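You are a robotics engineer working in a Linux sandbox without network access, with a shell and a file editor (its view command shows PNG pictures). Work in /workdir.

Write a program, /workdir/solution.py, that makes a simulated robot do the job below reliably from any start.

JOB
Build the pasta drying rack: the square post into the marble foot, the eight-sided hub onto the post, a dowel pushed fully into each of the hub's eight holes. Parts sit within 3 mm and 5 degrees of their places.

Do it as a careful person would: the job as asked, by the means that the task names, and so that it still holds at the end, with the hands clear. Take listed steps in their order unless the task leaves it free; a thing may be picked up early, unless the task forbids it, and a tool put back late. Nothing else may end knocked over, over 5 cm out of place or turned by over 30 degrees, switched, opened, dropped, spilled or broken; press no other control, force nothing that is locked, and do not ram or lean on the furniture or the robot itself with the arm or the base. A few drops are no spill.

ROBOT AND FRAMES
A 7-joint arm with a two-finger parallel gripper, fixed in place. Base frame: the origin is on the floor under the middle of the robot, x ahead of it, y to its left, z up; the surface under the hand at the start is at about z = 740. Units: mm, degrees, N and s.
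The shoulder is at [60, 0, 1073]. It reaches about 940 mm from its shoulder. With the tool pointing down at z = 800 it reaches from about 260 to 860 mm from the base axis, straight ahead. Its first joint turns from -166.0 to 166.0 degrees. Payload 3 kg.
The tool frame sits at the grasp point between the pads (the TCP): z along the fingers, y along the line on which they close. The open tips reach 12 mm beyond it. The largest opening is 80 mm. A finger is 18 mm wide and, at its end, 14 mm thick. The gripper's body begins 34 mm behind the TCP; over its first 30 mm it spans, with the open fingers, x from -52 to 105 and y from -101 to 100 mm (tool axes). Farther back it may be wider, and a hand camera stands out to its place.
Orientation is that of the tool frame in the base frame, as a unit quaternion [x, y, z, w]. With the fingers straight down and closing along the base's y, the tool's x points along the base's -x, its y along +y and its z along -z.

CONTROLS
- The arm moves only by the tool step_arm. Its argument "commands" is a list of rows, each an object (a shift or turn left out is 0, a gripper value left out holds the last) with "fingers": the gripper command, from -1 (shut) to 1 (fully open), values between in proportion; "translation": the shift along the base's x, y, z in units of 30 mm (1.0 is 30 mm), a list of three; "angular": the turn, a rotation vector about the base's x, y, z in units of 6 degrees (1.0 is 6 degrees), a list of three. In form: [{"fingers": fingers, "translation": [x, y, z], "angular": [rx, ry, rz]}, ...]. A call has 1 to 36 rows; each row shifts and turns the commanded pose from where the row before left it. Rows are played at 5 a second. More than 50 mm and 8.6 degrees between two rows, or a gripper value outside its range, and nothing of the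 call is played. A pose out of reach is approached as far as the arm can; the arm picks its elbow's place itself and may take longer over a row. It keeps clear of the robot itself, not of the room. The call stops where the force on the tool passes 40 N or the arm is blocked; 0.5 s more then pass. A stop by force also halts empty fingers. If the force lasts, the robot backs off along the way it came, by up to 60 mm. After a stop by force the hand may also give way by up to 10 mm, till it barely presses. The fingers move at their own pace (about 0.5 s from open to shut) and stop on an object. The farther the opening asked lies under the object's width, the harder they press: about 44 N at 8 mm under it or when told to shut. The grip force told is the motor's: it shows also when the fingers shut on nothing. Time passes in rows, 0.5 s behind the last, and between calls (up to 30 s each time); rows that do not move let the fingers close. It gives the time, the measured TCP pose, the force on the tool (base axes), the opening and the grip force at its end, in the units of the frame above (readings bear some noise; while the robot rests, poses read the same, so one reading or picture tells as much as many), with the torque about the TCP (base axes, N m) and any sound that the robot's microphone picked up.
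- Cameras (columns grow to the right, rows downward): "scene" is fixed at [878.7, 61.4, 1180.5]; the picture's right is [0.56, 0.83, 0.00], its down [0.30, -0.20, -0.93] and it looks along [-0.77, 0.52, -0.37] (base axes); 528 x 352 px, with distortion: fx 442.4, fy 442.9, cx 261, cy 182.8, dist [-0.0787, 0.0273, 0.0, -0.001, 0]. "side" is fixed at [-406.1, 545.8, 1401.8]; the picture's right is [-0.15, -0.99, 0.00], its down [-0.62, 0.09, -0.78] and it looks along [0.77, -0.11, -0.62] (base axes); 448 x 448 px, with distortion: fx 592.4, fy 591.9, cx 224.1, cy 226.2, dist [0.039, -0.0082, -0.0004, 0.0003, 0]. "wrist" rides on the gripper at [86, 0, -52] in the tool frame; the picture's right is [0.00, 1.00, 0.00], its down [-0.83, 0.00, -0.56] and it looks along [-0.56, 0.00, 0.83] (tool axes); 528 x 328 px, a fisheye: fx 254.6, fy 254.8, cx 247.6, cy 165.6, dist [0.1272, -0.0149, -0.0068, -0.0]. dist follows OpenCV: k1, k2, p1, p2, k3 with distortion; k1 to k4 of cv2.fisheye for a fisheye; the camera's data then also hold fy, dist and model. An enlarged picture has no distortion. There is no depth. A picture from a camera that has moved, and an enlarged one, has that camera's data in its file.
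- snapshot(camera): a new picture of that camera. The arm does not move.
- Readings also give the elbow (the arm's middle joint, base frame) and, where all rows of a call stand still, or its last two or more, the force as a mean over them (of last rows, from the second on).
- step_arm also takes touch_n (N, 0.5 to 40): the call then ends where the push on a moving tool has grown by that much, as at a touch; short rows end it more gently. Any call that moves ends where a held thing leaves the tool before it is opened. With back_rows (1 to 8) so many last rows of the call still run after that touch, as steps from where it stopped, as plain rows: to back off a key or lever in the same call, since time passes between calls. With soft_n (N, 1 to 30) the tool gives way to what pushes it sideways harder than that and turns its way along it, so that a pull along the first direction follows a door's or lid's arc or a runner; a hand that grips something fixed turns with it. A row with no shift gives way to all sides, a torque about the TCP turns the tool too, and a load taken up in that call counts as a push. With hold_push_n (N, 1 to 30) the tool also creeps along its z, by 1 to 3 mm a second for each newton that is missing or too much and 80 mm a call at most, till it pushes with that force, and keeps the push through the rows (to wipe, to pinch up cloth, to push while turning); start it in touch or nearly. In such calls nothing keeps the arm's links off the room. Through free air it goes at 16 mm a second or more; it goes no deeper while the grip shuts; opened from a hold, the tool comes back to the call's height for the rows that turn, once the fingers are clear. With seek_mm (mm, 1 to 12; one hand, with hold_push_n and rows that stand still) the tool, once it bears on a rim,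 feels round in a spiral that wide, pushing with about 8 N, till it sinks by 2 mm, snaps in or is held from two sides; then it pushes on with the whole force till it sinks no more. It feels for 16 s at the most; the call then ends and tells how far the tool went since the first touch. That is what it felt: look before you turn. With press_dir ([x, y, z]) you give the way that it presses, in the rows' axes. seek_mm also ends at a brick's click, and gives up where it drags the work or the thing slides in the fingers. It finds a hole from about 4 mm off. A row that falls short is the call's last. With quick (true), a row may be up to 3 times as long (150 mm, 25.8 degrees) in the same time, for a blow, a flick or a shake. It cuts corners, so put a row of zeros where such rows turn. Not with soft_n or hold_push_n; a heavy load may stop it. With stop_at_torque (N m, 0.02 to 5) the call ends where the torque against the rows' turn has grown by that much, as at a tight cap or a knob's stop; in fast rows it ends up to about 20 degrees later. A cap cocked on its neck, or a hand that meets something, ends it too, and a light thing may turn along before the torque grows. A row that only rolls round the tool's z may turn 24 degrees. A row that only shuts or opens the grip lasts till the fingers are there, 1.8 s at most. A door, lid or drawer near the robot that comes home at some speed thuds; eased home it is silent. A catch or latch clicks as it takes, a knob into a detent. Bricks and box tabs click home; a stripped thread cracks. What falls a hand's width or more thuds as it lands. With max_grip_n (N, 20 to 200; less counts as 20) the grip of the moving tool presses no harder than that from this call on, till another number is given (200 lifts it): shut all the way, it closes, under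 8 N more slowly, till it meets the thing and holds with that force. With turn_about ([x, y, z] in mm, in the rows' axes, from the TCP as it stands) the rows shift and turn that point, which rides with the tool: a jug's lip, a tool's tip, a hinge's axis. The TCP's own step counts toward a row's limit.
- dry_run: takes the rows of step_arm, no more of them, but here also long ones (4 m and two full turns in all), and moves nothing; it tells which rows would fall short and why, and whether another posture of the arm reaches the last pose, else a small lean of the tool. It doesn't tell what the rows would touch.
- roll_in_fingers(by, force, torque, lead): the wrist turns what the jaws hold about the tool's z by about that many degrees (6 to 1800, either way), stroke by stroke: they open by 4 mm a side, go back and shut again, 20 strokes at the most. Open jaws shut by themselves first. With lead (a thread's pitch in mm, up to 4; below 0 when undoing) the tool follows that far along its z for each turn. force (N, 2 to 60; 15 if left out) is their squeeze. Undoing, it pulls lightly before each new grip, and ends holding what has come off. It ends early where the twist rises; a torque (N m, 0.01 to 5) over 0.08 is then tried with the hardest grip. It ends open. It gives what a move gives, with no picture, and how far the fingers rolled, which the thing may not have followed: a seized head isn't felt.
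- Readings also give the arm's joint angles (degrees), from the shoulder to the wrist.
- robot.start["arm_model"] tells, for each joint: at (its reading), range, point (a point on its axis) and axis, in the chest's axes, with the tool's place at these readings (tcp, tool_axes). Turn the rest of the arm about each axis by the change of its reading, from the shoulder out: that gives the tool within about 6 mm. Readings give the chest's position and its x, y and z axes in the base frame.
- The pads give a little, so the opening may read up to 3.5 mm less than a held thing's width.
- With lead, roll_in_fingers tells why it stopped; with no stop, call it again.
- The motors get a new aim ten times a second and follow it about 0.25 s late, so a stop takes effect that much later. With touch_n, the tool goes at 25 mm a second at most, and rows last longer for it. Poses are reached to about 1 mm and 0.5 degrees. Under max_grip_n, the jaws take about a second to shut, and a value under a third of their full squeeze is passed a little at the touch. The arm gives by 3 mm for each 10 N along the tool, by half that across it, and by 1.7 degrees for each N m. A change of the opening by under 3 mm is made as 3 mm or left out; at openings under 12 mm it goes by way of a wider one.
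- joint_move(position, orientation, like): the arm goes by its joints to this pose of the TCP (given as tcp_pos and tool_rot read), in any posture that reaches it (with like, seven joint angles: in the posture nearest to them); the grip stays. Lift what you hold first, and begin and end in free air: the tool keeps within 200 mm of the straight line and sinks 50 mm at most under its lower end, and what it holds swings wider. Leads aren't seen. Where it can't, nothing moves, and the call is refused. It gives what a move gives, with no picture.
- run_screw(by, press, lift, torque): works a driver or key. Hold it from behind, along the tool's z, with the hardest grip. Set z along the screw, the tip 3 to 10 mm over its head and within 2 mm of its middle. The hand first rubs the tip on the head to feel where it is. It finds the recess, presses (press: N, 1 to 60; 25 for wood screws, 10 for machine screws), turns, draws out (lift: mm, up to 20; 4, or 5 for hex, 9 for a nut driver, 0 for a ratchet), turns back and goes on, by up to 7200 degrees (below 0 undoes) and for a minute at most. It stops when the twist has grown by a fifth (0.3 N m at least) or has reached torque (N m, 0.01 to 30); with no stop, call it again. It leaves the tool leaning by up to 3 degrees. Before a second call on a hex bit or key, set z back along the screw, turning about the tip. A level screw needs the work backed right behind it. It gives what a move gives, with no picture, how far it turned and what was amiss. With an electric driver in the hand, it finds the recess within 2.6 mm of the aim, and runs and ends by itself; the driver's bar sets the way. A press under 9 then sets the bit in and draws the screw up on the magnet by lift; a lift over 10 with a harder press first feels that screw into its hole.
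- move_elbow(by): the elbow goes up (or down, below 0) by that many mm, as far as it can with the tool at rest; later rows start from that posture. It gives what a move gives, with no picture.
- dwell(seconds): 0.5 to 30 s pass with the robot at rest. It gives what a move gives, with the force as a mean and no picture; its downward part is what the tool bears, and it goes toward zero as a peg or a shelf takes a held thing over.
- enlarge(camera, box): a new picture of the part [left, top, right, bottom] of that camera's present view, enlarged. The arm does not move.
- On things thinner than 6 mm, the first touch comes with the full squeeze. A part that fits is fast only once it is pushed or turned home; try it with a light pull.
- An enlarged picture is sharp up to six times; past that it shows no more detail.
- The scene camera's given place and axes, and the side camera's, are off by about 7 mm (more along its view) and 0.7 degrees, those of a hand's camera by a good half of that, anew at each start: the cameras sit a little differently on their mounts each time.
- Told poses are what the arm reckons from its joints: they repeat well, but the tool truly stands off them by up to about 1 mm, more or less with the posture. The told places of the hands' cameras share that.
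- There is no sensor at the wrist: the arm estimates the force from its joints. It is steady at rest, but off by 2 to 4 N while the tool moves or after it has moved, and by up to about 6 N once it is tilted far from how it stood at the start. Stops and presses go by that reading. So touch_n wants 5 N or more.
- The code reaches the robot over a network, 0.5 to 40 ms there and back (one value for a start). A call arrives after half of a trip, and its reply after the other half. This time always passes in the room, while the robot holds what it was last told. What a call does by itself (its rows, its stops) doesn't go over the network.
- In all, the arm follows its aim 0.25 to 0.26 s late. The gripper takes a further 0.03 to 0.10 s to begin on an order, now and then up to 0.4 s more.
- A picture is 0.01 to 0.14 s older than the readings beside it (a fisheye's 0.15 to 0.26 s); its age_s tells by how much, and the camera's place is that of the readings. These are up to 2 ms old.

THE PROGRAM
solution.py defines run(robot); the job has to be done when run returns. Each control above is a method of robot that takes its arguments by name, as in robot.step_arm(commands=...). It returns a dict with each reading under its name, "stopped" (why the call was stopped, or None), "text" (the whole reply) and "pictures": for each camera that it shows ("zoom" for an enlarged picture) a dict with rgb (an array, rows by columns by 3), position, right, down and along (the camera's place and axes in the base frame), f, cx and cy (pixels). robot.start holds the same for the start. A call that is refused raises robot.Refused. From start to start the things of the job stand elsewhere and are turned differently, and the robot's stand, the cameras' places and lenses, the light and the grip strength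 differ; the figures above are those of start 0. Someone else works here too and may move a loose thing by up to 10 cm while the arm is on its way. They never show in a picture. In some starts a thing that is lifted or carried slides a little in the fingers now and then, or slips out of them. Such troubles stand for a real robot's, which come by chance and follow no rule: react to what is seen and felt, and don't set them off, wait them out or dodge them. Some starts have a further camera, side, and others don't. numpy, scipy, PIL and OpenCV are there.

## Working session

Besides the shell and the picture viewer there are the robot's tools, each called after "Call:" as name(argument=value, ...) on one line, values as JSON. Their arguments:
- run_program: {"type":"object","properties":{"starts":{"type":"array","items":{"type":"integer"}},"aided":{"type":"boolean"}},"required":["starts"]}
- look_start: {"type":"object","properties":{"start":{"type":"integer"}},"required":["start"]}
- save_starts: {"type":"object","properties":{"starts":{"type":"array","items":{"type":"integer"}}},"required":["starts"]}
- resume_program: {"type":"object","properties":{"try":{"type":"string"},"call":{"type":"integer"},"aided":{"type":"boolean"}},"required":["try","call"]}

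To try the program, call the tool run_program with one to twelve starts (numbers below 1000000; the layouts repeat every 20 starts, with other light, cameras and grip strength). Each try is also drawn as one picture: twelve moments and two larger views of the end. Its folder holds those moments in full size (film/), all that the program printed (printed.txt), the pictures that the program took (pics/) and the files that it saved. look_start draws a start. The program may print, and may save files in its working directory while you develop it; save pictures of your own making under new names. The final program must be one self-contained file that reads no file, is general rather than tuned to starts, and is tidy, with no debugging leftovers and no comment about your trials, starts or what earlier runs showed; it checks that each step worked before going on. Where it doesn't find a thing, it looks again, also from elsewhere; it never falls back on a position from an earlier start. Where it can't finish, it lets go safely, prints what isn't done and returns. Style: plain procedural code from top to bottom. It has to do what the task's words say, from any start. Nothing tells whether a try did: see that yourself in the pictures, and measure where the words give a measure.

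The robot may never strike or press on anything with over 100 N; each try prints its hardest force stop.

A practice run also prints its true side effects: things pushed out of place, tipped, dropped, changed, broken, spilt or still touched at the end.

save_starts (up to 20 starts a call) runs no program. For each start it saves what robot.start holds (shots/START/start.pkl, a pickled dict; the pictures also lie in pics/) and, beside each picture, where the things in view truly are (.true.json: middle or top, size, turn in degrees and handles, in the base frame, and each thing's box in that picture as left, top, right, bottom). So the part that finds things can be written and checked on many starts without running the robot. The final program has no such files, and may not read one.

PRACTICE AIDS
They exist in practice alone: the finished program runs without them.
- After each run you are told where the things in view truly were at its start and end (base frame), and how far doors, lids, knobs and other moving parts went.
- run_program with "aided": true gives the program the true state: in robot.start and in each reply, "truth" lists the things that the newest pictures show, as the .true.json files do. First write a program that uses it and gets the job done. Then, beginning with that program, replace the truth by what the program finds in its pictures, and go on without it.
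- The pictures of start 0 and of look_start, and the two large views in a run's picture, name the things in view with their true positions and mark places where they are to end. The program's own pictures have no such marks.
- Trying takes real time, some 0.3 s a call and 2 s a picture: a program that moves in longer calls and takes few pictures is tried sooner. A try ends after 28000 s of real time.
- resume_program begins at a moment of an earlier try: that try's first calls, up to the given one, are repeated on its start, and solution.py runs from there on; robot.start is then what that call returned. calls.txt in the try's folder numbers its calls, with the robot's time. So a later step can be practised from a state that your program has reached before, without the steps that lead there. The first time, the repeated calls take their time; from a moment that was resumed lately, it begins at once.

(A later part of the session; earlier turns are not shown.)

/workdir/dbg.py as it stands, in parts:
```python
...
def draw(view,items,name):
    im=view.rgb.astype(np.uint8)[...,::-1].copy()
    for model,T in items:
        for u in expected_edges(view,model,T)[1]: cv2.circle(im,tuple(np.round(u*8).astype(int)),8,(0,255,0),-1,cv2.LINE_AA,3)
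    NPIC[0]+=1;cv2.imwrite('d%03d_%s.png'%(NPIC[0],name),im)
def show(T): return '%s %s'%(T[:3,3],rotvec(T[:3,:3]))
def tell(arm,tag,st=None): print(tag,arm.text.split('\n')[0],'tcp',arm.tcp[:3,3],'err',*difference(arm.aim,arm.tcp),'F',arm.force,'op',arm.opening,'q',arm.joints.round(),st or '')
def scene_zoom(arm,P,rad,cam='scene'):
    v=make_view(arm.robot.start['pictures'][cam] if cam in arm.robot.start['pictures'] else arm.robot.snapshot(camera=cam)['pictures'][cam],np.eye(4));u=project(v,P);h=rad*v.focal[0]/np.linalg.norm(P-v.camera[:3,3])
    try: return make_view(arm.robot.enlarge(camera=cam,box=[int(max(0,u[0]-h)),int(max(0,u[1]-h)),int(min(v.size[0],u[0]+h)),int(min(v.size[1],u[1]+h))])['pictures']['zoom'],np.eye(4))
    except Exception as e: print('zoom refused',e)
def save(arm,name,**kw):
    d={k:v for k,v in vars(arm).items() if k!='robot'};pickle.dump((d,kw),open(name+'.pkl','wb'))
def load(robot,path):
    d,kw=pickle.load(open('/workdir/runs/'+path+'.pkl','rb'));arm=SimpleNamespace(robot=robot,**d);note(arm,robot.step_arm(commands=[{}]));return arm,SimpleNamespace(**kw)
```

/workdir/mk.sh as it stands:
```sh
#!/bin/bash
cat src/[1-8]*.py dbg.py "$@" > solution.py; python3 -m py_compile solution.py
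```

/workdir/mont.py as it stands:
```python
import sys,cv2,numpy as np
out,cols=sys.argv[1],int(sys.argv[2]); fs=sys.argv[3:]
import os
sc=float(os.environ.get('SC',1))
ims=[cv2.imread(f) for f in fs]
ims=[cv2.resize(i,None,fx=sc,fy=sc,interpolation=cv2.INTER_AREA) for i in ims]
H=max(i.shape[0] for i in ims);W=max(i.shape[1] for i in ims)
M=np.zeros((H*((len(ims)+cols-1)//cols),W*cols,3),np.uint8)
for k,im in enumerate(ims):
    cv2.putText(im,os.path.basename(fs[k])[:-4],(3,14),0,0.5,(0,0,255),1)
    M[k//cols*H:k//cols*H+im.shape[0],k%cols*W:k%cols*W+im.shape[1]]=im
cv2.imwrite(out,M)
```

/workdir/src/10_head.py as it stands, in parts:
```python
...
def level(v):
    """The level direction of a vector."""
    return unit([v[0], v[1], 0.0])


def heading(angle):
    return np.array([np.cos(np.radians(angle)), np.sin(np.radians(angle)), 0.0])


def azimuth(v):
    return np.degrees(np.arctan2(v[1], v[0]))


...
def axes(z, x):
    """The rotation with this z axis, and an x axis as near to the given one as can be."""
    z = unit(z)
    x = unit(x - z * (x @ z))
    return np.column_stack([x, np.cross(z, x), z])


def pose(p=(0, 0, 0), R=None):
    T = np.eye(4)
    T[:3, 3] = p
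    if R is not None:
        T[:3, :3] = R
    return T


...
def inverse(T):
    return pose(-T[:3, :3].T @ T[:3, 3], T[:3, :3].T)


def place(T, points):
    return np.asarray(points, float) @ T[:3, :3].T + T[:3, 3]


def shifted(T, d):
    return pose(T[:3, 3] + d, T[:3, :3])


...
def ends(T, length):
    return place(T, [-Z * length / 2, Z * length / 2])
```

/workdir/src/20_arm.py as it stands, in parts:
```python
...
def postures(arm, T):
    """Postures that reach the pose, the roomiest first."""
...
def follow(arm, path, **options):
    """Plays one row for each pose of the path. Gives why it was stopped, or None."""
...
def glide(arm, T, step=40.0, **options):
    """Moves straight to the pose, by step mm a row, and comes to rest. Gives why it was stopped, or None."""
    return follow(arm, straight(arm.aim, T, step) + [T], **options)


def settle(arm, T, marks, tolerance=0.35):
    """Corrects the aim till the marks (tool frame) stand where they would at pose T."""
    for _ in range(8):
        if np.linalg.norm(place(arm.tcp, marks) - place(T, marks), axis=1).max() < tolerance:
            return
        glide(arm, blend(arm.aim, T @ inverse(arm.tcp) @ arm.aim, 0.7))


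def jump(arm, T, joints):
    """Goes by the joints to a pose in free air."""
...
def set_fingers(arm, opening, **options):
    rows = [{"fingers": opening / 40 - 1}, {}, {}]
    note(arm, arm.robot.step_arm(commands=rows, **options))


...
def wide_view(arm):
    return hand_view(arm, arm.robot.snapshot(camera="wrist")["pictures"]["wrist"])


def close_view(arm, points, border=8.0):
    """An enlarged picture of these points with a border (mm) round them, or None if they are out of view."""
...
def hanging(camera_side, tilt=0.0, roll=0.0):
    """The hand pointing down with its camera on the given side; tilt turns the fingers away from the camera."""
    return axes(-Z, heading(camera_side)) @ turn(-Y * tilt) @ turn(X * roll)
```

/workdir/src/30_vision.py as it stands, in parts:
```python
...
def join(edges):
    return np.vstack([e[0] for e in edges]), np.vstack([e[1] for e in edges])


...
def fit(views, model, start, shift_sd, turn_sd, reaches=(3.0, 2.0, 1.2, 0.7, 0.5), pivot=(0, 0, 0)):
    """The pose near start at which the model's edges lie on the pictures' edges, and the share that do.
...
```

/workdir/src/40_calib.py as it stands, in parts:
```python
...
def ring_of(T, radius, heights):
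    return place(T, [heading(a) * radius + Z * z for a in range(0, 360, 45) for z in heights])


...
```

View /workdir/tmp/a.png

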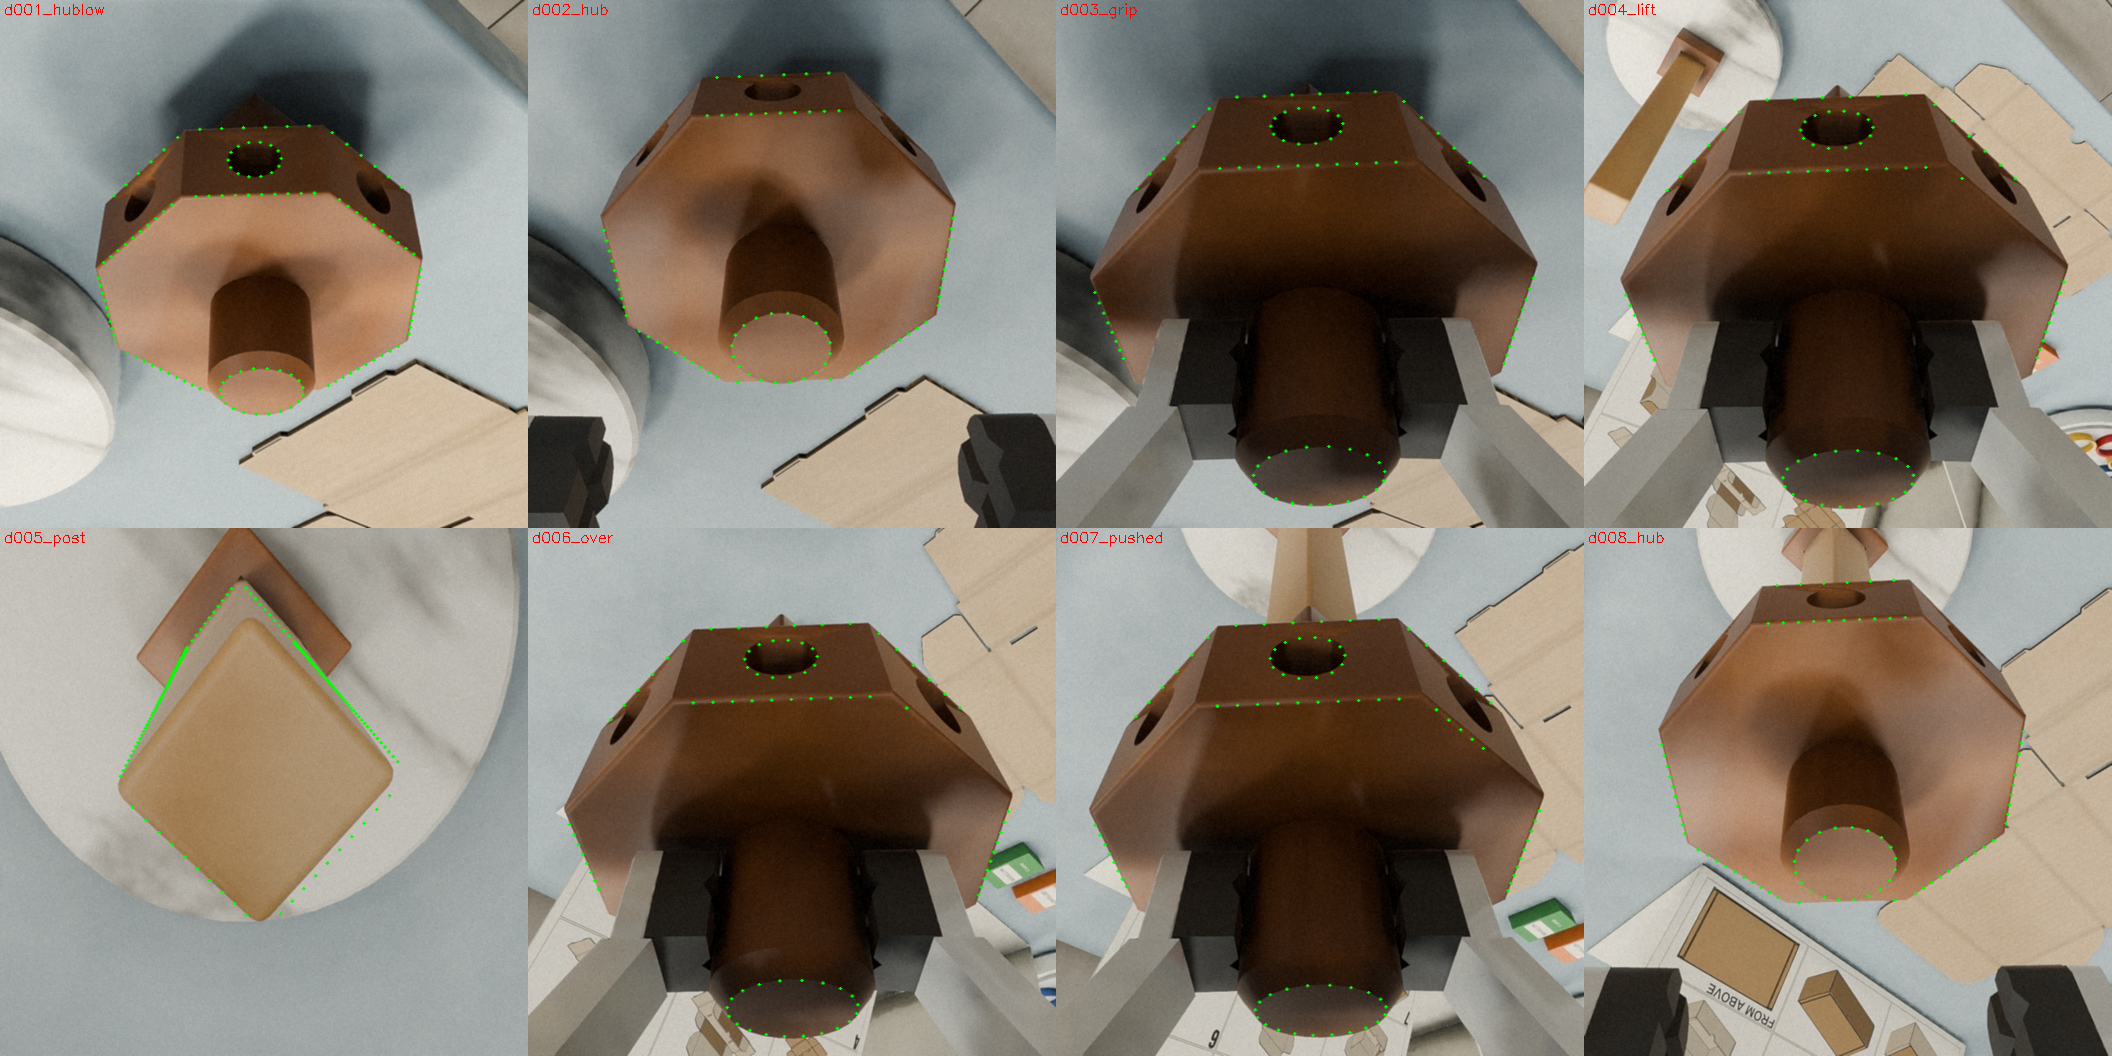

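View /workdir/start0/pics/000_side.png

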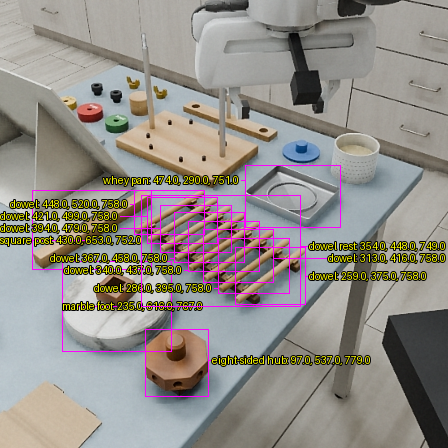

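```bash
cd /workdir; cat > exp5.py <<'E'
def tr(arm,name,near=None):
    r=arm.robot.snapshot(camera='scene')
    l=[t for t in r.get('truth',[]) if t['name']==name]
    if near is not None: l=sorted(l,key=lambda t:np.linalg.norm(np.array(t['centre'])-near))[:1]
    return [(t['centre'],t['yaw'],t['tilt']) for t in l]
def run(robot):
    arm,s=load(robot,'009_start0/e');hub=s.hub
    print(arm.range.tolist())
    glide(arm,shifted(arm.aim,Z*40));set_fingers(arm,22)
    dw=pose([367,458,758],axes(heading(128),Z))
    R=hanging(128,-20);print(R)
    G=pose(dw[:3,3],R)@pose(-Z*3)
    T=shifted(G,Z*70-heading(128)*30)
    q=postures(arm,T);print(q)
    tell(arm,'j',jump(arm,shifted(T,Z*300),postures(arm,shifted(T,Z*300))[0]))
    tell(arm,'g',glide(arm,T))
    v=close_view(arm,ends(dw,160),25)
    dw,quality=fit([v],dowel_edges,dw,(1,3,3),(2,.3,.01));print('dowel',dw[:3,3],dw[:3,2],quality);draw(v,[(dowel_edges,dw)],'dowel')
    G=pose(dw[:3,3],hanging(azimuth(dw[:3,2]),-20))@pose(-Z*3)
    glide(arm,shifted(G,Z*25));tell(arm,'down',glide(arm,G,8,touch_n=10));set_fingers(arm,0);tell(arm,'grip')
    held=inverse(arm.tcp)@dw
    def inhand(tag):
        nonlocal held
        P=arm.tcp@held
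        v=close_view(arm,place(P,np.linspace(-Z*80,Z*80,17)),12)
        P2,quality=fit([v],dowel_edges,P,(3,3,3),(2,5,.01),(3,2,1,.5,.3));held=inverse(v.tcp)@P2
        print(tag,'held',held[:3,3],'pitch %.2f yaw %.2f'%(np.degrees(np.arcsin(held[2,2])),np.degrees(np.arcsin(held[1,2]))),'tip',place(held,-Z*80),quality,arm.opening);draw(v,[(dowel_edges,P2)],tag)
    print('pitch',np.degrees(np.arcsin(held[2,2])))
    inhand('grip')
    tell(arm,'lift',glide(arm,shifted(arm.aim,Z*40),10));inhand('lift')
    tell(arm,'lift',glide(arm,shifted(arm.aim,Z*320)));inhand('up')
    out=max((heading(azimuth(hub[:3,0])+45*k) for k in range(8)),key=lambda o:o@level(hub[:3,3]-arm.points[0]))
    def target(depth):
        o=max((hub[:3,:3]@heading(45*k) for k in range(8)),key=lambda o:o@out)
        c=place(hub,Z*40)+o*(40+80-depth)
        Rh=axes(held[:3,2],np.cross(held[:3,2],Y))
        return pose(c,axes(o,np.cross(o,np.cross(o,Z))))@inverse(pose(held[:3,3],Rh))
    T=target(0);print(T)
    V=shifted(T,Z*75-out*85+np.cross(Z,out)*40)
    q=postures(arm,shifted(V,Z*50));print(q,postures(arm,T))
    tell(arm,'j',jump(arm,shifted(V,Z*50),q[0]));inhand('over')
    for side in(-40,40):
        V=shifted(T,Z*75-out*75+np.cross(Z,out)*side);tell(arm,'g',glide(arm,V))
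        v=close_view(arm,ring_of(hub,43,(28,52,78)),8);v.blockers.append((*ends(v.tcp@held,160),7.5))
        hub,quality=fit([v],hub_edges,hub,3,1);print('hub',show(hub),quality);draw(v,[(hub_edges,hub)],'hub')
    T=target(-4)
    glide(arm,shifted(T,Z*75));tell(arm,'g',glide(arm,T,20));settle(arm,T,ends(held,160));tell(arm,'settled')
    save(arm,'s',hub=hub,held=held,out=out)
    scene_zoom(arm,place(hub,Z*40),70,'side');wide_view(arm)
    print(tr(arm,'dowel',arm.tcp[:3,3]),tr(arm,'eight-sided hub'))
    for k in range(14):
        st=glide(arm,shifted(arm.aim,-out*3),1.5,touch_n=9)
        tip=place(arm.tcp@held,-Z*80)-place(hub,Z*40)
        print(k,'depth %.1f side %.1f up %.1f'%(40-tip@out,tip@np.cross(Z,out),tip[2]),'F out %.1f'%(arm.force@out),arm.force,st,tr(arm,'dowel',arm.tcp[:3,3]),tr(arm,'eight-sided hub'))
        if st: break
    scene_zoom(arm,place(hub,Z*40),70,'side');inhand('in')
    set_fingers(arm,24);glide(arm,shifted(arm.aim,Z*75),15)
    print(tr(arm,'dowel',arm.tcp[:3,3]),tr(arm,'eight-sided hub'))
    save(arm,'e',hub=hub,held=held,out=out)
E
./mk.sh exp5.py
```

```text
(no output)
```

Call:
resume_program(try="009_start0", call=101, aided=true)

```text
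start 0: the program ran to its end; ended at 194 s after 84 calls; force stops 0; side effects: none; picture: runs/010_start0/film.png
truly, at the start (base frame, mm): marble foot middle [235.0, 616.0, 767.0], turned -130.0 degrees; square post middle [430.0, 653.0, 752.0], turned -49.0 degrees; eight-sided hub middle [97.0, 537.0, 779.0], turned 43.0 degrees; dowel middle [259.0, 375.0, 758.0], turned 38.0 degrees; dowel middle [286.0, 395.0, 758.0], turned 38.0 degrees; dowel middle [313.0, 416.0, 758.0], turned 38.0 degrees; dowel middle [340.0, 437.0, 758.0], turned 38.0 degrees; dowel middle [367.0, 458.0, 758.0], turned 38.0 degrees; dowel middle [394.0, 479.0, 758.0], turned 38.0 degrees; dowel middle [421.0, 499.0, 758.0], turned 38.0 degrees; dowel middle [448.0, 520.0, 758.0], turned 38.0 degrees; dowel rest middle [354.0, 448.0, 749.0], turned -52.0 degrees; whey pan middle [474.0, 290.0, 751.0], turned 45.0 degrees
truly, at the end (base frame, mm): marble foot middle [236.0, 603.0, 767.0], turned -130.0 degrees; square post middle [236.0, 603.0, 866.0], turned 140.0 degrees; eight-sided hub middle [236.0, 603.0, 997.0], turned 50.0 degrees; dowel middle [259.0, 374.0, 758.0], turned 38.0 degrees; dowel middle [286.0, 395.0, 758.0], turned 38.0 degrees; dowel middle [313.0, 416.0, 758.0], turned 38.0 degrees; dowel middle [340.0, 437.0, 758.0], turned 38.0 degrees; dowel middle [227.0, 700.0, 995.0], turned -9.0 degrees; dowel middle [394.0, 478.0, 758.0], turned 38.0 degrees; dowel middle [421.0, 499.0, 758.0], turned 38.0 degrees; dowel middle [448.0, 520.0, 758.0], turned 38.0 degrees; spice box middle [208.0, 824.0, 749.0], turned -45.0 degrees; brown mailer right inner wall middle [61.0, 695.0, 741.0], turned to 0.0 degrees (shut 90.0, open 0.0);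 brown mailer right wall top middle [38.0, 717.0, 741.0], turned to 0.0 degrees (shut 90.0, open 0.0); brown mailer right back ear middle [72.0, 806.0, 741.0], turned to 0.0 degrees (shut 90.0, open 0.0); brown mailer right lid wing middle [126.0, 878.0, 741.0], turned to 0.0 degrees (shut 90.0, open 0.0)
truly, parts that move: brown mailer right inner wall turns from 90 (shut) to 0 (open) degrees: 0 at the start, 0 to 0 on the way, 0 at the end; brown mailer right wall top turns from 90 (shut) to 0 (open) degrees: 0 at the start, 0 to 0 on the way, 0 at the end; brown mailer right outer wall turns from 90 (shut) to 0 (open) degrees: -0 at the start, -0 to -0 on the way, -0 at the end; brown mailer right front ear turns from 90 (shut) to 0 (open) degrees: -0 at the start, -0 to -0 on the way, -0 at the end; brown mailer right lid wing turns from 90 (shut) to 0 (open) degrees: 0 at the start, 0 to 0 on the way, 0 at the end; brown mailer right back ear turns from 90 (shut) to 0 (open) degrees: 0 at the start, 0 to 0 on the way, 0 at the end
67.   12.   11.  108.    5.   43. -201.] 
hub [235.78 614.36 958.73] [-0.    0.09 49.94] 0.9428571428571428
g t: 166.2 tcp [ 225.7  735.5 1002.3] err [ 0.23 -0.55  0.13] [-0.14 -0.01  0.07] F [ 0.1 -1.4  0.1] op 10.8 q [  68.   32.   10.   90.    2.   40. -200.] 
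settled t: 173.6 tcp [ 225.4  736.3 1002.4] err [ 0.47 -0.29  0.46] [-0.19 -0.14  0.06] F [ 0.9 -1.2 -0.2] op 10.8 q [  69.   32.    9.   90.    1.   40. -199.] 
[([225.0, 738.0, 998.0], 3.0, 90)] [([235.0, 616.0, 997.0], 50.0, 0)]
0 depth -0.7 side 0.4 up -0.4 F out -0.8 [-0.1 -0.8 -0.3] None [([225.0, 735.0, 997.0], 3.0, 90)] [([235.0, 616.0, 997.0], 50.0, 0)]
1 depth 1.5 side 0.4 up 0.4 F out -0.9 [ 0.3 -0.9 -0.4] None [([225.0, 732.0, 998.0], 3.0, 90)] [([235.0, 615.0, 997.0], 50.0, 0)]
2 depth 4.5 side 0.7 up -0.4 F out -1.0 [ 0.6 -1.  -0.8] None [([225.0, 729.0, 997.0], 3.0, 90)] [([235.0, 615.0, 997.0], 51.0, 0)]
3 depth 8.2 side 1.0 up 0.5 F out -0.8 [ 0.9 -0.7 -0.4] None [([226.0, 726.0, 998.0], 3.0, 90)] [([235.0, 613.0, 997.0], 51.0, 0)]
4 depth 11.1 side 0.9 up 0.7 F out -0.4 [ 0.9 -0.3  0.6] None [([226.0, 723.0, 998.0], 4.0, 90)] [([235.0, 613.0, 997.0], 51.0, 1)]
5 depth 13.8 side 0.6 up 0.2 F out 0.7 [0.4 0.7 1. ] None [([226.0, 720.0, 998.0], 3.0, 90)] [([235.0, 612.0, 997.0], 50.0, 1)]
6 depth 16.5 side 0.3 up 0.2 F out 0.4 [0.7 0.5 1.5] None [([227.0, 717.0, 998.0], 3.0, 90)] [([236.0, 612.0, 997.0], 50.0, 1)]
7 depth 20.2 side 1.2 up 0.4 F out 0.1 [1.7 0.3 0.4] None [([226.0, 714.0, 998.0], 4.0, 90)] [([235.0, 612.0, 997.0], 50.0, 1)]
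8 depth 22.7 side 0.6 up 0.5 F out -0.1 [-0.2 -0.1  2.1] None [([227.0, 711.0, 998.0], 3.0, 90)] [([235.0, 612.0, 997.0], 50.0, 1)]
9 depth 25.1 side 0.8 up 0.6 F out 3.0 [0.5 3.1 1.9] None [([227.0, 709.0, 998.0], 4.0, 90)] [([235.0, 611.0, 997.0], 50.0, 1)]
10 depth 27.1 side 0.8 up 1.3 F out 6.1 [-0.8  6.1  2.8] None [([227.0, 707.0, 999.0], 4.0, 90)] [([236.0, 609.0, 998.0], 50.0, 2)]
11 depth 30.1 side 1.1 up 2.4 F out 7.0 [-0.4  7.   4.3] None [([227.0, 704.0, 1000.0], 3.0, 90)] [([235.0, 606.0, 998.0], 50.0, 2)]
12 depth 33.0 side 1.7 up 2.2 F out 6.9 [0.1 6.9 4. ] None [([227.0, 701.0, 1000.0], 2.0, 90)] [([235.0, 603.0, 999.0], 50.0, 2)]
13 depth 37.6 side 1.3 up -0.3 F out 4.0 [ 1.   4.1 -0.1] None [([227.0, 696.0, 997.0], -2.0, 89)] [([236.0, 599.0, 997.0], 50.0, 1)]
in held [ 0.73 -0.22  3.75] pitch 20.95 yaw -0.34 tip [-73.99   0.26 -24.86] 0.9818181818181818 10.8
[([227.0, 700.0, 995.0], -9.0, 87)] [([236.0, 603.0, 997.0], 50.0, 0)]
```

```bash
cd /workdir; cut -c1-240 runs/010_start0/printed.txt | head -42; python3 mont.py tmp/a.png 4 runs/010_start0/d00*.png; ls runs/010_start0/pics | tr '\n' ' '
```

```text
[[-164.0, 164.0], [-99.0, 99.0], [-164.0, 164.0], [6.0, 174.0], [-164.0, 164.0], [-33.0, 179.0], [-209.0, 119.0]]
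[[-0.58  0.79 -0.21]
 [ 0.74  0.62  0.27]
 [ 0.34  0.   -0.94]]
[array([ 49.35,  22.48,   1.6 , 128.75,  39.85,  30.32,  67.82])]
j t: 142.4 tcp [ 385.6  433.4 1130.6] err [0. 0. 0.] [0. 0. 0.] F [ 0.8 -0.9 -1.1] op 22.0 q [ 47.  -5.   0. 117.  22.  66.  90.] 
g t: 144.7 tcp [387.  433.8 830.3] err [ 0.9   0.25 -0.52] [ 0.06 -0.04 -0.15] F [ 1.2 -1.5 -0.1] op 22.0 q [ 45.  23.   6. 129.  38.  29.  69.] 
dowel [366.49 456.97 759.57] [-0.61  0.79 -0.  ] 0.9067796610169492
down t: 147.6 tcp [367.8 456.1 762.7] err [ 0.68 -0.06  0.31] [ 0.12 -0.19 -0.01] F [-0.1 -1.   0.5] op 22.0 q [ 46.  33.   9. 125.  42.  22.  66.] 
grip t: 148.9 tcp [367.8 456.  762.7] err [ 0.68 -0.16  0.31] [ 0.12 -0.19 -0.01] F [ 0.  -0.9  0.6] op 10.8 q [ 46.  33.   9. 125.  42.  22.  66.] 
pitch 20.03461681014539
grip held [ 1.12 -0.34  2.6 ] pitch 20.89 yaw 0.01 tip [-73.62  -0.35 -25.92] 0.9107142857142857 10.8
lift t: 150.5 tcp [367.5 455.7 802.5] err [ 0.38 -0.46  0.11] [ 0.06 -0.04  0.02] F [ 0.3 -0.8 -1.4] op 10.8 q [ 47.  27.   8. 127.  39.  25.  70.] 
lift held [ 0.61 -0.12  4.37] pitch 19.68 yaw -0.14 tip [-74.71   0.07 -22.57] 0.9464285714285714 10.8
lift t: 152.9 tcp [ 368.3  456.3 1123.2] err [1.18 0.14 0.81] [ 0.12  0.08 -0.02] F [ 0.  -0.2 -1.6] op 10.8 q [ 46.  -4.   4. 117.  22.  64.  93.] 
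up held [ 0.53 -0.17  4.24] pitch 19.33 yaw -0.17 tip [-74.96   0.06 -22.24] 0.9642857142857143 10.8
[[  -0.08    1.     -0.03  224.87]
 [   0.94    0.09    0.32  731.12]
 [   0.32    0.     -0.95 1001.65]
 [   0.      0.      0.      1.  ]]
[array([  72.66,    7.8 ,    4.77,  105.95,    6.67,   48.45, -201.3 ])] [array([  63.99,   31.57,   14.87,   90.95,   -2.37,   40.48, -197.85])]
j t: 160.6 tcp [ 192.1  643.1 1126.3] err [0. 0. 0.] [0. 0. 0.] F [ 1.6 -1.3 -0.3] op 10.8 q [  72.    8.    5.  106.    6.   48. -201.] 
over held [ 0.61 -0.16  3.96] pitch 19.75 yaw -0.23 tip [-74.69   0.17 -23.07] 0.9649122807017544 10.8
g t: 162.1 tcp [ 272.4  659.9 1077.3] err [ 0.99 -0.1   0.65] [-0.13 -0.   -0.03] F [ 0.4  0.  -0.7] op 10.8 q [  64.   17.    8.  101.    7.   46. -208.] 
hub [235.2  613.96 958.86] [-0.17 -0.08 50.23] 1.0
g t: 163.3 tcp [ 192.5  652.6 1077.2] err [ 0.77 -0.25  0.55] [-0.38  0.17  0.33] F [ 0.5 -1.5  0. ] op 10.8 q [  67.   12.   11.  108.    5.   43. -201.] 
hub [235.78 614.36 958.73] [-0.    0.09 49.94] 0.9428571428571428
g t: 166.2 tcp [ 225.7  735.5 1002.3] err [ 0.23 -0.55  0.13] [-0.14 -0.01  0.07] F [ 0.1 -1.4  0.1] op 10.8 q [  68.   32.   10.   90.    2.   40. -200.] 
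settled t: 173.6 tcp [ 225.4  736.3 1002.4] err [ 0.47 -0.29  0.46] [-0.19 -0.14  0.06] F [ 0.9 -1.2 -0.2] op 10.8 q [  69.   32.    9.   90.    1.   40. -199.] 
[([225.0, 738.0, 998.0], 3.0, 90)] [([235.0, 616.0, 997.0], 50.0, 0)]
0 depth -0.7 side 0.4 up -0.4 F out -0.8 [-0.1 -0.8 -0.3] None [([225.0, 735.0, 997.0], 3.0, 90)] [([235.0, 616.0, 997.0], 50.0, 0)]
1 depth 1.5 side 0.4 up 0.4 F out -0.9 [ 0.3 -0.9 -0.4] None [([225.0, 732.0, 998.0], 3.0, 90)] [([235.0, 615.0, 997.0], 50.0, 0)]
2 depth 4.5 side 0.7 up -0.4 F out -1.0 [ 0.6 -1.  -0.8] None [([225.0, 729.0, 997.0], 3.0, 90)] [([235.0, 615.0, 997.0], 51.0, 0)]
3 depth 8.2 side 1.0 up 0.5 F out -0.8 [ 0.9 -0.7 -0.4] None [([226.0, 726.0, 998.0], 3.0, 90)] [([235.0, 613.0, 997.0], 51.0, 0)]
4 depth 11.1 side 0.9 up 0.7 F out -0.4 [ 0.9 -0.3  0.6] None [([226.0, 723.0, 998.0], 4.0, 90)] [([235.0, 613.0, 997.0], 51.0, 1)]
5 depth 13.8 side 0.6 up 0.2 F out 0.7 [0.4 0.7 1. ] None [([226.0, 720.0, 998.0], 3.0, 90)] [([235.0, 612.0, 997.0], 50.0, 1)]
6 depth 16.5 side 0.3 up 0.2 F out 0.4 [0.7 0.5 1.5] None [([227.0, 717.0, 998.0], 3.0, 90)] [([236.0, 612.0, 997.0], 50.0, 1)]
7 depth 20.2 side 1.2 up 0.4 F out 0.1 [1.7 0.3 0.4] None [([226.0, 714.0, 998.0], 4.0, 90)] [([235.0, 612.0, 997.0], 50.0, 1)]
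8 depth 22.7 side 0.6 up 0.5 F out -0.1 [-0.2 -0.1  2.1] None [([227.0, 711.0, 998.0], 3.0, 90)] [([235.0, 612.0, 997.0], 50.0, 1)]
9 depth 25.1 side 0.8 up 0.6 F out 3.0 [0.5 3.1 1.9] None [([227.0, 709.0, 998.0], 4.0, 90)] [([235.0, 611.0, 997.0], 50.0, 1)]
10 depth 27.1 side 0.8 up 1.3 F out 6.1 [-0.8  6.1  2.8] None [([227.0, 707.0, 999.0], 4.0, 90)] [([236.0, 609.0, 998.0], 50.0, 2)]
11 depth 30.1 side 1.1 up 2.4 F out 7.0 [-0.4  7.   4.3] None [([227.0, 704.0, 1000.0], 3.0, 90)] [([235.0, 606.0, 998.0], 50.0, 2)]
126_zoom.json 126_zoom.png 133_zoom.json 133_zoom.png 137_zoom.json 137_zoom.png 139_zoom.json 139_zoom.png 142_zoom.json 142_zoom.png 144_zoom.json 144_zoom.png 147_zoom.json 147_zoom.png 149_zoom.json 149_zoom.png 161_side.json 161_side.png 162_zoom.json 162_zoom.png 163_wrist.json 163_wrist.png 164_scene.json 164_scene.png 165_scene.json 165_scene.png 167_scene.json 167_scene.png 168_scene.json 168_scene.png 170_scene.json 170_scene.png 171_scene.json 171_scene.png 173_scene.json 173_scene.png 174_scene.json 174_scene.png 176_scene.json 176_scene.png 177_scene.json 177_scene.png 179_scene.json 179_scene.png 180_scene.json 180_scene.png 182_scene.json 182_scene.png 183_scene.json 183_scene.png 185_scene.json 185_scene.png 186_scene.json 186_scene.png 188_scene.json 188_scene.png 189_scene.json 189_scene.png 191_scene.json 191_scene.png 192_scene.json 192_scene.png 194_scene.json 194_scene.png 195_scene.json 195_scene.png 197_scene.json 197_scene.png 198_scene.json 198_scene.png 200_scene.json 200_scene.png 201_scene.json 201_scene.png 203_scene.json 203_scene.png 204_scene.json 204_scene.png 206_scene.json 206_scene.png 207_scene.json 207_scene.png 208_side.json 208_side.png 209_zoom.json 209_zoom.png 210_zoom.json 210_zoom.png 213_scene.json 213_scene.png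 214_scene.json 214_scene.png 
```

View /workdir/tmp/a.png

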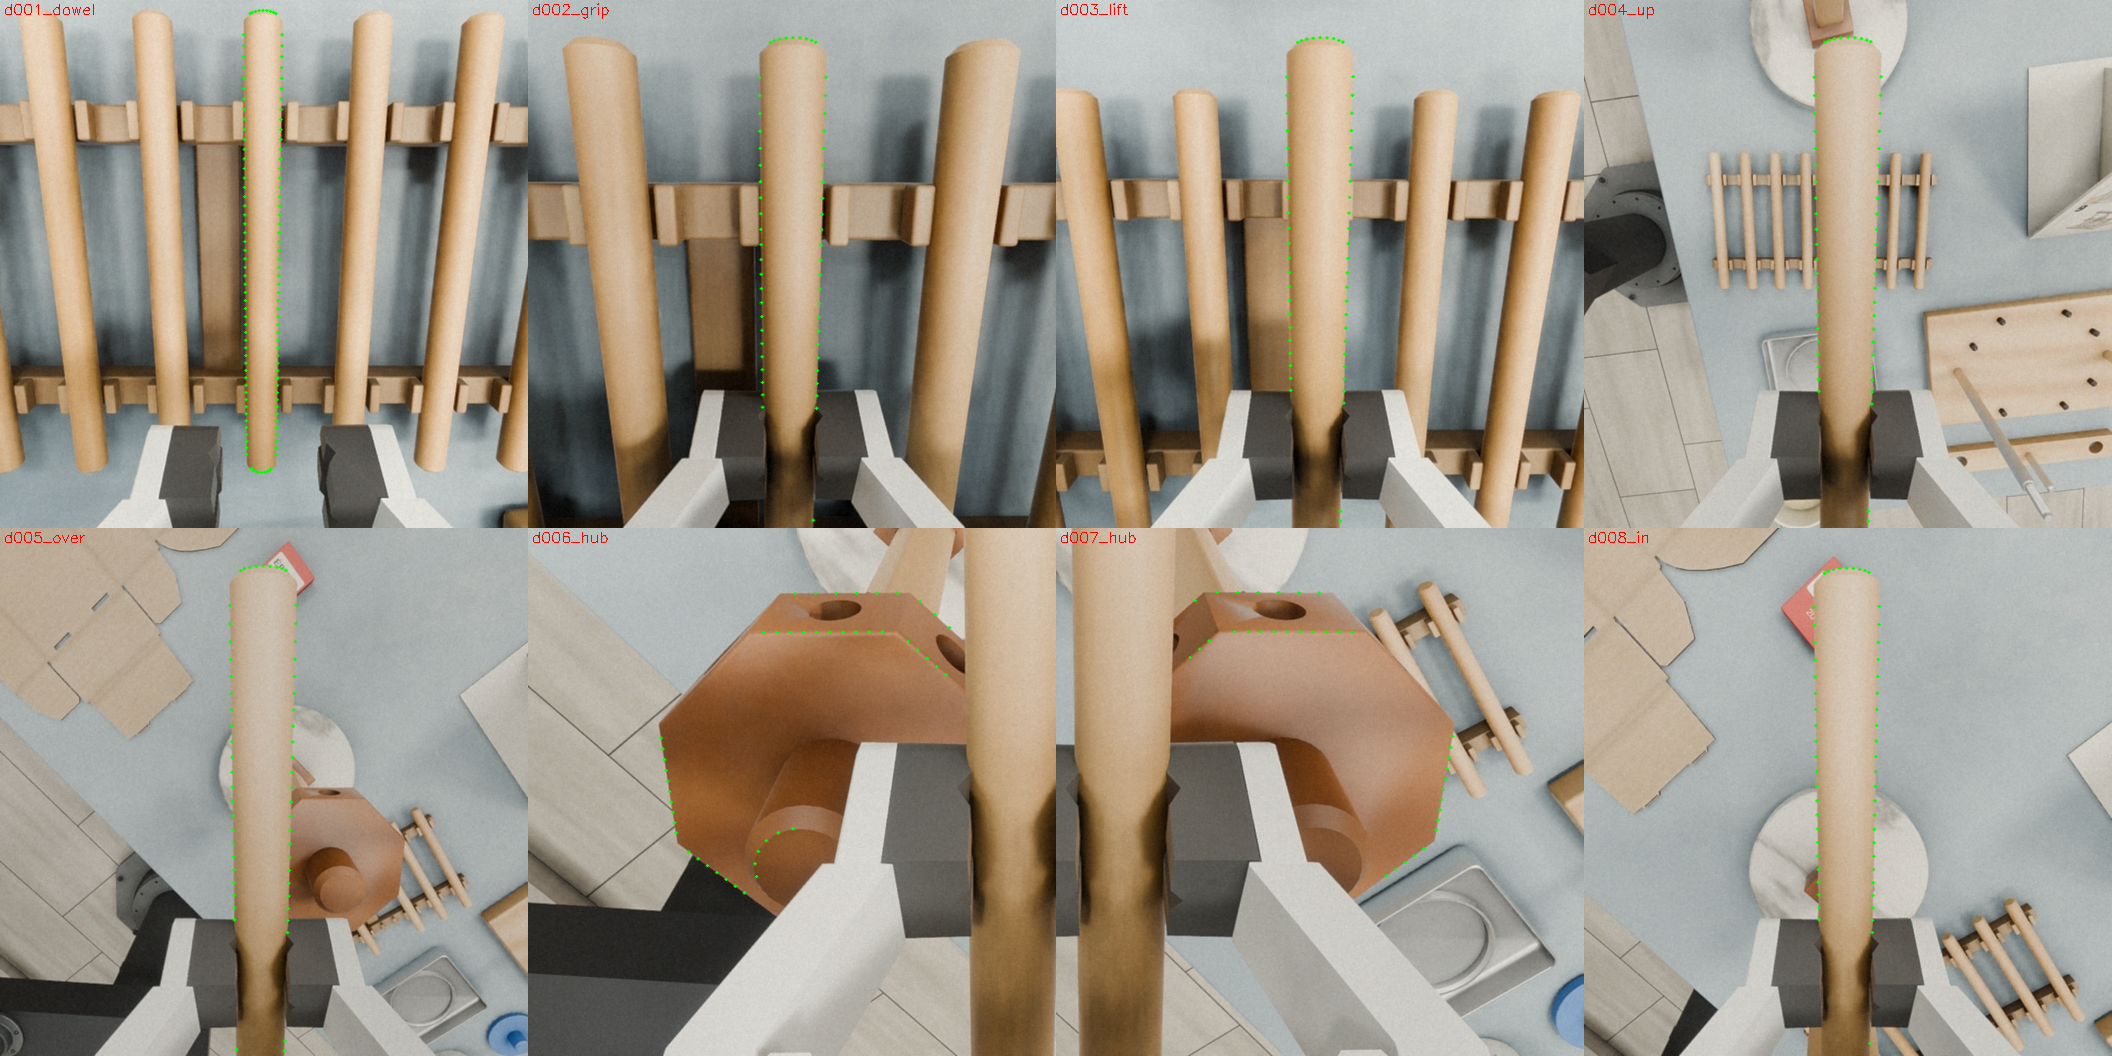

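View /workdir/runs/010_start0/film.png

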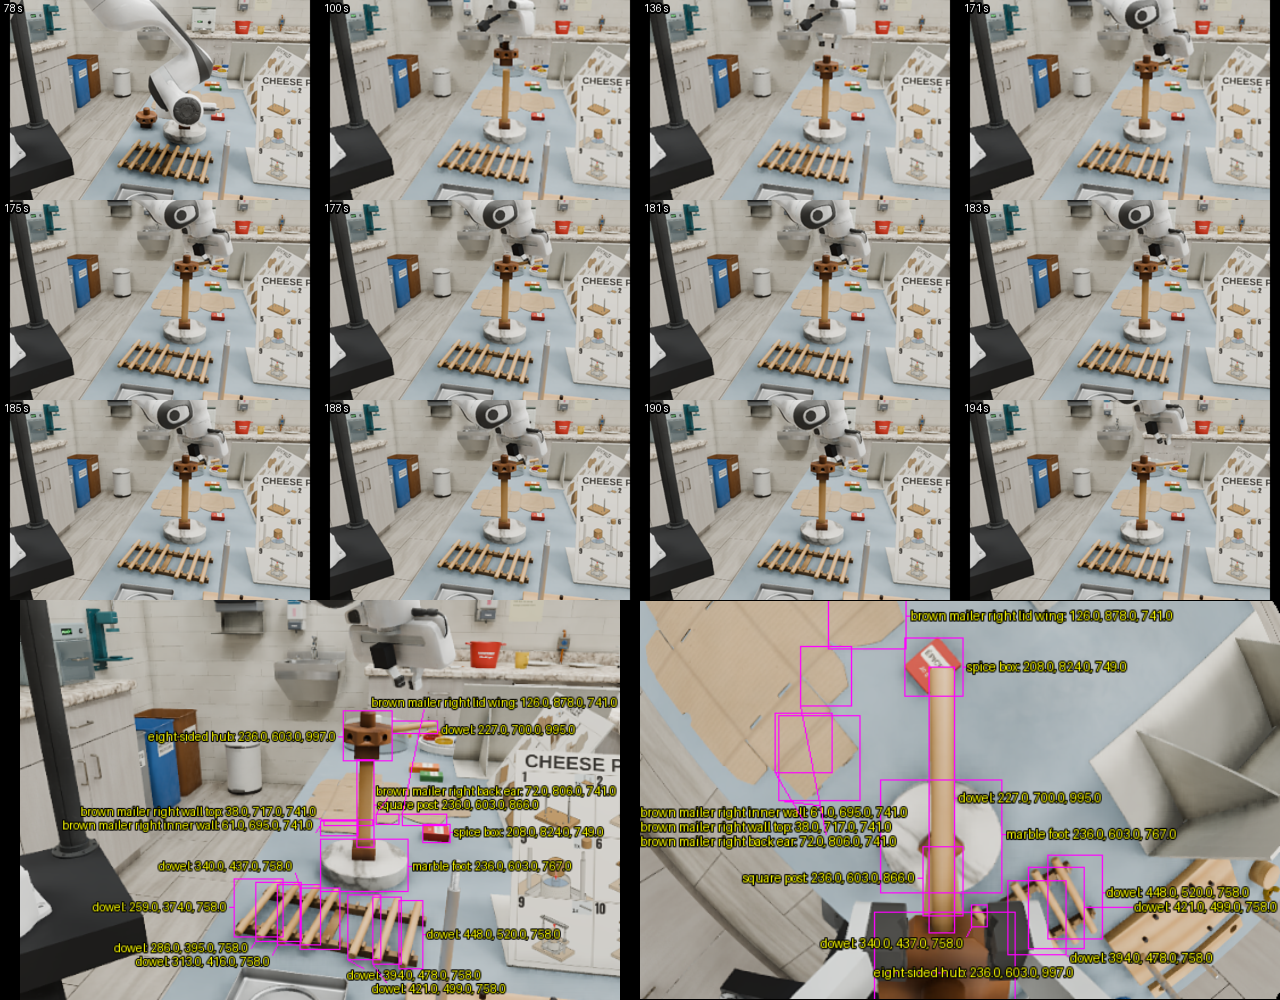

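```bash
cd /workdir; grep -n "16[01] \|159 " runs/010_start0/calls.txt | head; cat > exp6.py <<'E'
def tr(arm,name,near=None):
    r=arm.robot.snapshot(camera='scene')
    l=[t for t in r.get('truth',[]) if t['name']==name]
    if near is not None: l=sorted(l,key=lambda t:np.linalg.norm(np.array(t['centre'])-near))[:1]
    return [(t['centre'],t['yaw'],t['tilt']) for t in l]
def run(robot):
    arm,s=load(robot,'010_start0/s');hub,held,out=s.hub,s.held,s.out
    side=np.cross(Z,out);A=arm.aim
    for dy,dz in((0,1),(0,-1),(0,2),(0,-2),(2,0),(-2,0),(0,3),(0,-3),(3,0),(-3,0)):
        glide(arm,shifted(A,out*6+side*dy+Z*dz),5)
        glide(arm,shifted(A,side*dy+Z*dz),2)
        f0=arm.force@out;log=[]
        tip0=place(arm.tcp@held,-Z*80)-place(hub,Z*40)
        for k in range(6):
            st=follow(arm,[shifted(arm.aim,-out*1.5*i) for i in(1,2)]+[shifted(arm.aim,-out*3)]*2,touch_n=9)
            tip=place(arm.tcp@held,-Z*80)-place(hub,Z*40)
            log.append('%.0f:%.1f/%.1f'%(40-tip@out,arm.force@out-f0,arm.force[2]))
            if arm.force@out-f0>4: break
        print(dy,dz,'start side %.1f up %.1f'%(tip0@side,tip0[2]),' '.join(log),tr(arm,'eight-sided hub'))
        glide(arm,shifted(A,out*6+side*dy+Z*dz),3)
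    print(arm.text)
E
./mk.sh exp6.py
```

```text
159:159 183.0 s snapshot
160:160 183.0 s snapshot
161:161 184.1 s step_arm
```

Call:
resume_program(try="010_start0", call=160, aided=true)

```text
start 0: the program ran to its end; ended at 262 s after 70 calls; force stops 0; side effects: pasta dowel is still touched; picture: runs/011_start0/film.png
truly, at the start (base frame, mm): marble foot middle [235.0, 616.0, 767.0], turned -130.0 degrees; square post middle [430.0, 653.0, 752.0], turned -49.0 degrees; eight-sided hub middle [97.0, 537.0, 779.0], turned 43.0 degrees; dowel middle [259.0, 375.0, 758.0], turned 38.0 degrees; dowel middle [286.0, 395.0, 758.0], turned 38.0 degrees; dowel middle [313.0, 416.0, 758.0], turned 38.0 degrees; dowel middle [340.0, 437.0, 758.0], turned 38.0 degrees; dowel middle [367.0, 458.0, 758.0], turned 38.0 degrees; dowel middle [394.0, 479.0, 758.0], turned 38.0 degrees; dowel middle [421.0, 499.0, 758.0], turned 38.0 degrees; dowel middle [448.0, 520.0, 758.0], turned 38.0 degrees; dowel rest middle [354.0, 448.0, 749.0], turned -52.0 degrees; whey pan middle [474.0, 290.0, 751.0], turned 45.0 degrees
truly, at the end (base frame, mm): marble foot middle [234.0, 616.0, 767.0], turned -129.0 degrees; square post middle [234.0, 617.0, 866.0], turned 141.0 degrees; eight-sided hub middle [234.0, 619.0, 997.0], turned 51.0 degrees; dowel middle [259.0, 374.0, 758.0], turned 38.0 degrees; dowel middle [286.0, 395.0, 758.0], turned 38.0 degrees; dowel middle [313.0, 416.0, 758.0], turned 38.0 degrees; dowel middle [340.0, 437.0, 758.0], turned 38.0 degrees; dowel middle [226.0, 720.0, 997.0], turned 1.0 degrees; dowel middle [394.0, 478.0, 758.0], turned 38.0 degrees; dowel middle [421.0, 499.0, 758.0], turned 38.0 degrees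; dowel middle [448.0, 520.0, 758.0], turned 38.0 degrees; spice box middle [208.0, 824.0, 749.0], turned -45.0 degrees; brown mailer right inner wall middle [61.0, 695.0, 741.0], turned to 0.0 degrees (shut 90.0, open 0.0); brown mailer right back ear middle [72.0, 806.0, 741.0], turned to 0.0 degrees (shut 90.0, open 0.0); brown mailer right wall top middle [38.0, 717.0, 741.0], turned to 0.0 degrees (shut 90.0, open 0.0); brown mailer right lid wing middle [126.0, 878.0, 741.0], turned to 0.0 degrees (shut 90.0, open 0.0)
truly, parts that move: brown mailer right inner wall turns from 90 (shut) to 0 (open) degrees: 0 at the start, 0 to 0 on the way, 0 at the end; brown mailer right wall top turns from 90 (shut) to 0 (open) degrees: 0 at the start, 0 to 0 on the way, 0 at the end; brown mailer right back ear turns from 90 (shut) to 0 (open) degrees: 0 at the start, 0 to 0 on the way, 0 at the end; brown mailer right outer wall turns from 90 (shut) to 0 (open) degrees: -0 at the start, -0 to -0 on the way, -0 at the end; brown mailer right lid wing turns from 90 (shut) to 0 (open) degrees: 0 at the start, 0 to 0 on the way, 0 at the end
0 1 start side 1.1 up 0.4 23:1.3/-1.1 25:5.1/-1.2 [([235.0, 611.0, 997.0], 50.0, 1)]
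0 -1 start side 1.2 up -0.3 23:-0.2/2.7 25:2.2/2.4 27:4.9/2.4 [([235.0, 609.0, 998.0], 50.0, 1)]
0 2 start side 1.4 up 1.1 23:0.8/-2.1 24:4.1/-1.2 [([235.0, 611.0, 997.0], 50.0, 2)]
0 -2 start side 1.7 up -1.3 22:1.8/2.4 25:3.8/2.4 27:6.3/3.5 [([235.0, 610.0, 997.0], 50.0, 1)]
2 0 start side 4.0 up -0.5 23:1.8/-1.0 24:3.3/-1.0 27:4.7/-0.8 [([234.0, 609.0, 998.0], 50.0, 2)]
-2 0 start side 0.3 up -0.4 23:0.2/-1.3 25:3.2/-1.5 27:6.0/-1.0 [([236.0, 609.0, 998.0], 50.0, 2)]
0 3 start side 2.7 up 1.7 22:0.2/-0.9 25:2.6/-1.4 27:4.7/-1.5 [([234.0, 609.0, 999.0], 50.0, 3)]
0 -3 start side 2.6 up -1.3 22:0.7/3.8 24:3.2/3.5 26:5.3/2.5 [([234.0, 610.0, 998.0], 50.0, 1)]
3 0 start side 5.4 up -0.7 22:0.3/-0.1 24:2.6/-0.5 27:4.0/-0.7 30:5.3/1.8 [([232.0, 606.0, 999.0], 51.0, 2)]
-3 0 start side 0.4 up -0.3 23:0.4/-0.3 25:2.6/0.8 27:5.5/0.2 [([235.0, 609.0, 998.0], 51.0, 2)]
t: 262.3
tcp_pos: [226.2, 718.5, 1001.9]
tool_rot: [0.669, 0.723, 0.117, -0.126]
wrist_force: [1.4, -1.8, -1.1]
torque: [0.31, -0.07, -0.11]
opening: 10.8
grip_force: 44.0
joint angles: [67.6, 28.5, 9.8, 95.4, 2.7, 37.6, -200.8]
elbow: [131.0, 211.1, 1312.1]
joints allow a turn about the tool's z of: [350.0, -40.0]
chest position: [-0.2, -0.3, 1073.0]
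chest axes: [[1.0, 0.0, 0.0], [0.0, 1.0, 0.0], [0.0, 0.0, 1.0]]
```

```bash
cd /workdir; sed -n 125,145p runs/010_start0/calls.txt
```

```text
125 168.1 s step_arm
126 169.0 s step_arm
127 169.9 s step_arm
128 170.8 s step_arm
129 171.7 s step_arm
130 172.7 s step_arm
131 173.6 s step_arm
132 173.6 s snapshot
133 173.6 s enlarge
134 173.7 s snapshot
135 173.7 s snapshot
136 173.7 s snapshot
137 174.8 s step_arm
138 174.8 s snapshot
139 174.8 s snapshot
140 176.0 s step_arm
141 176.0 s snapshot
142 176.0 s snapshot
143 177.2 s step_arm
144 177.2 s snapshot
145 177.2 s snapshot
```

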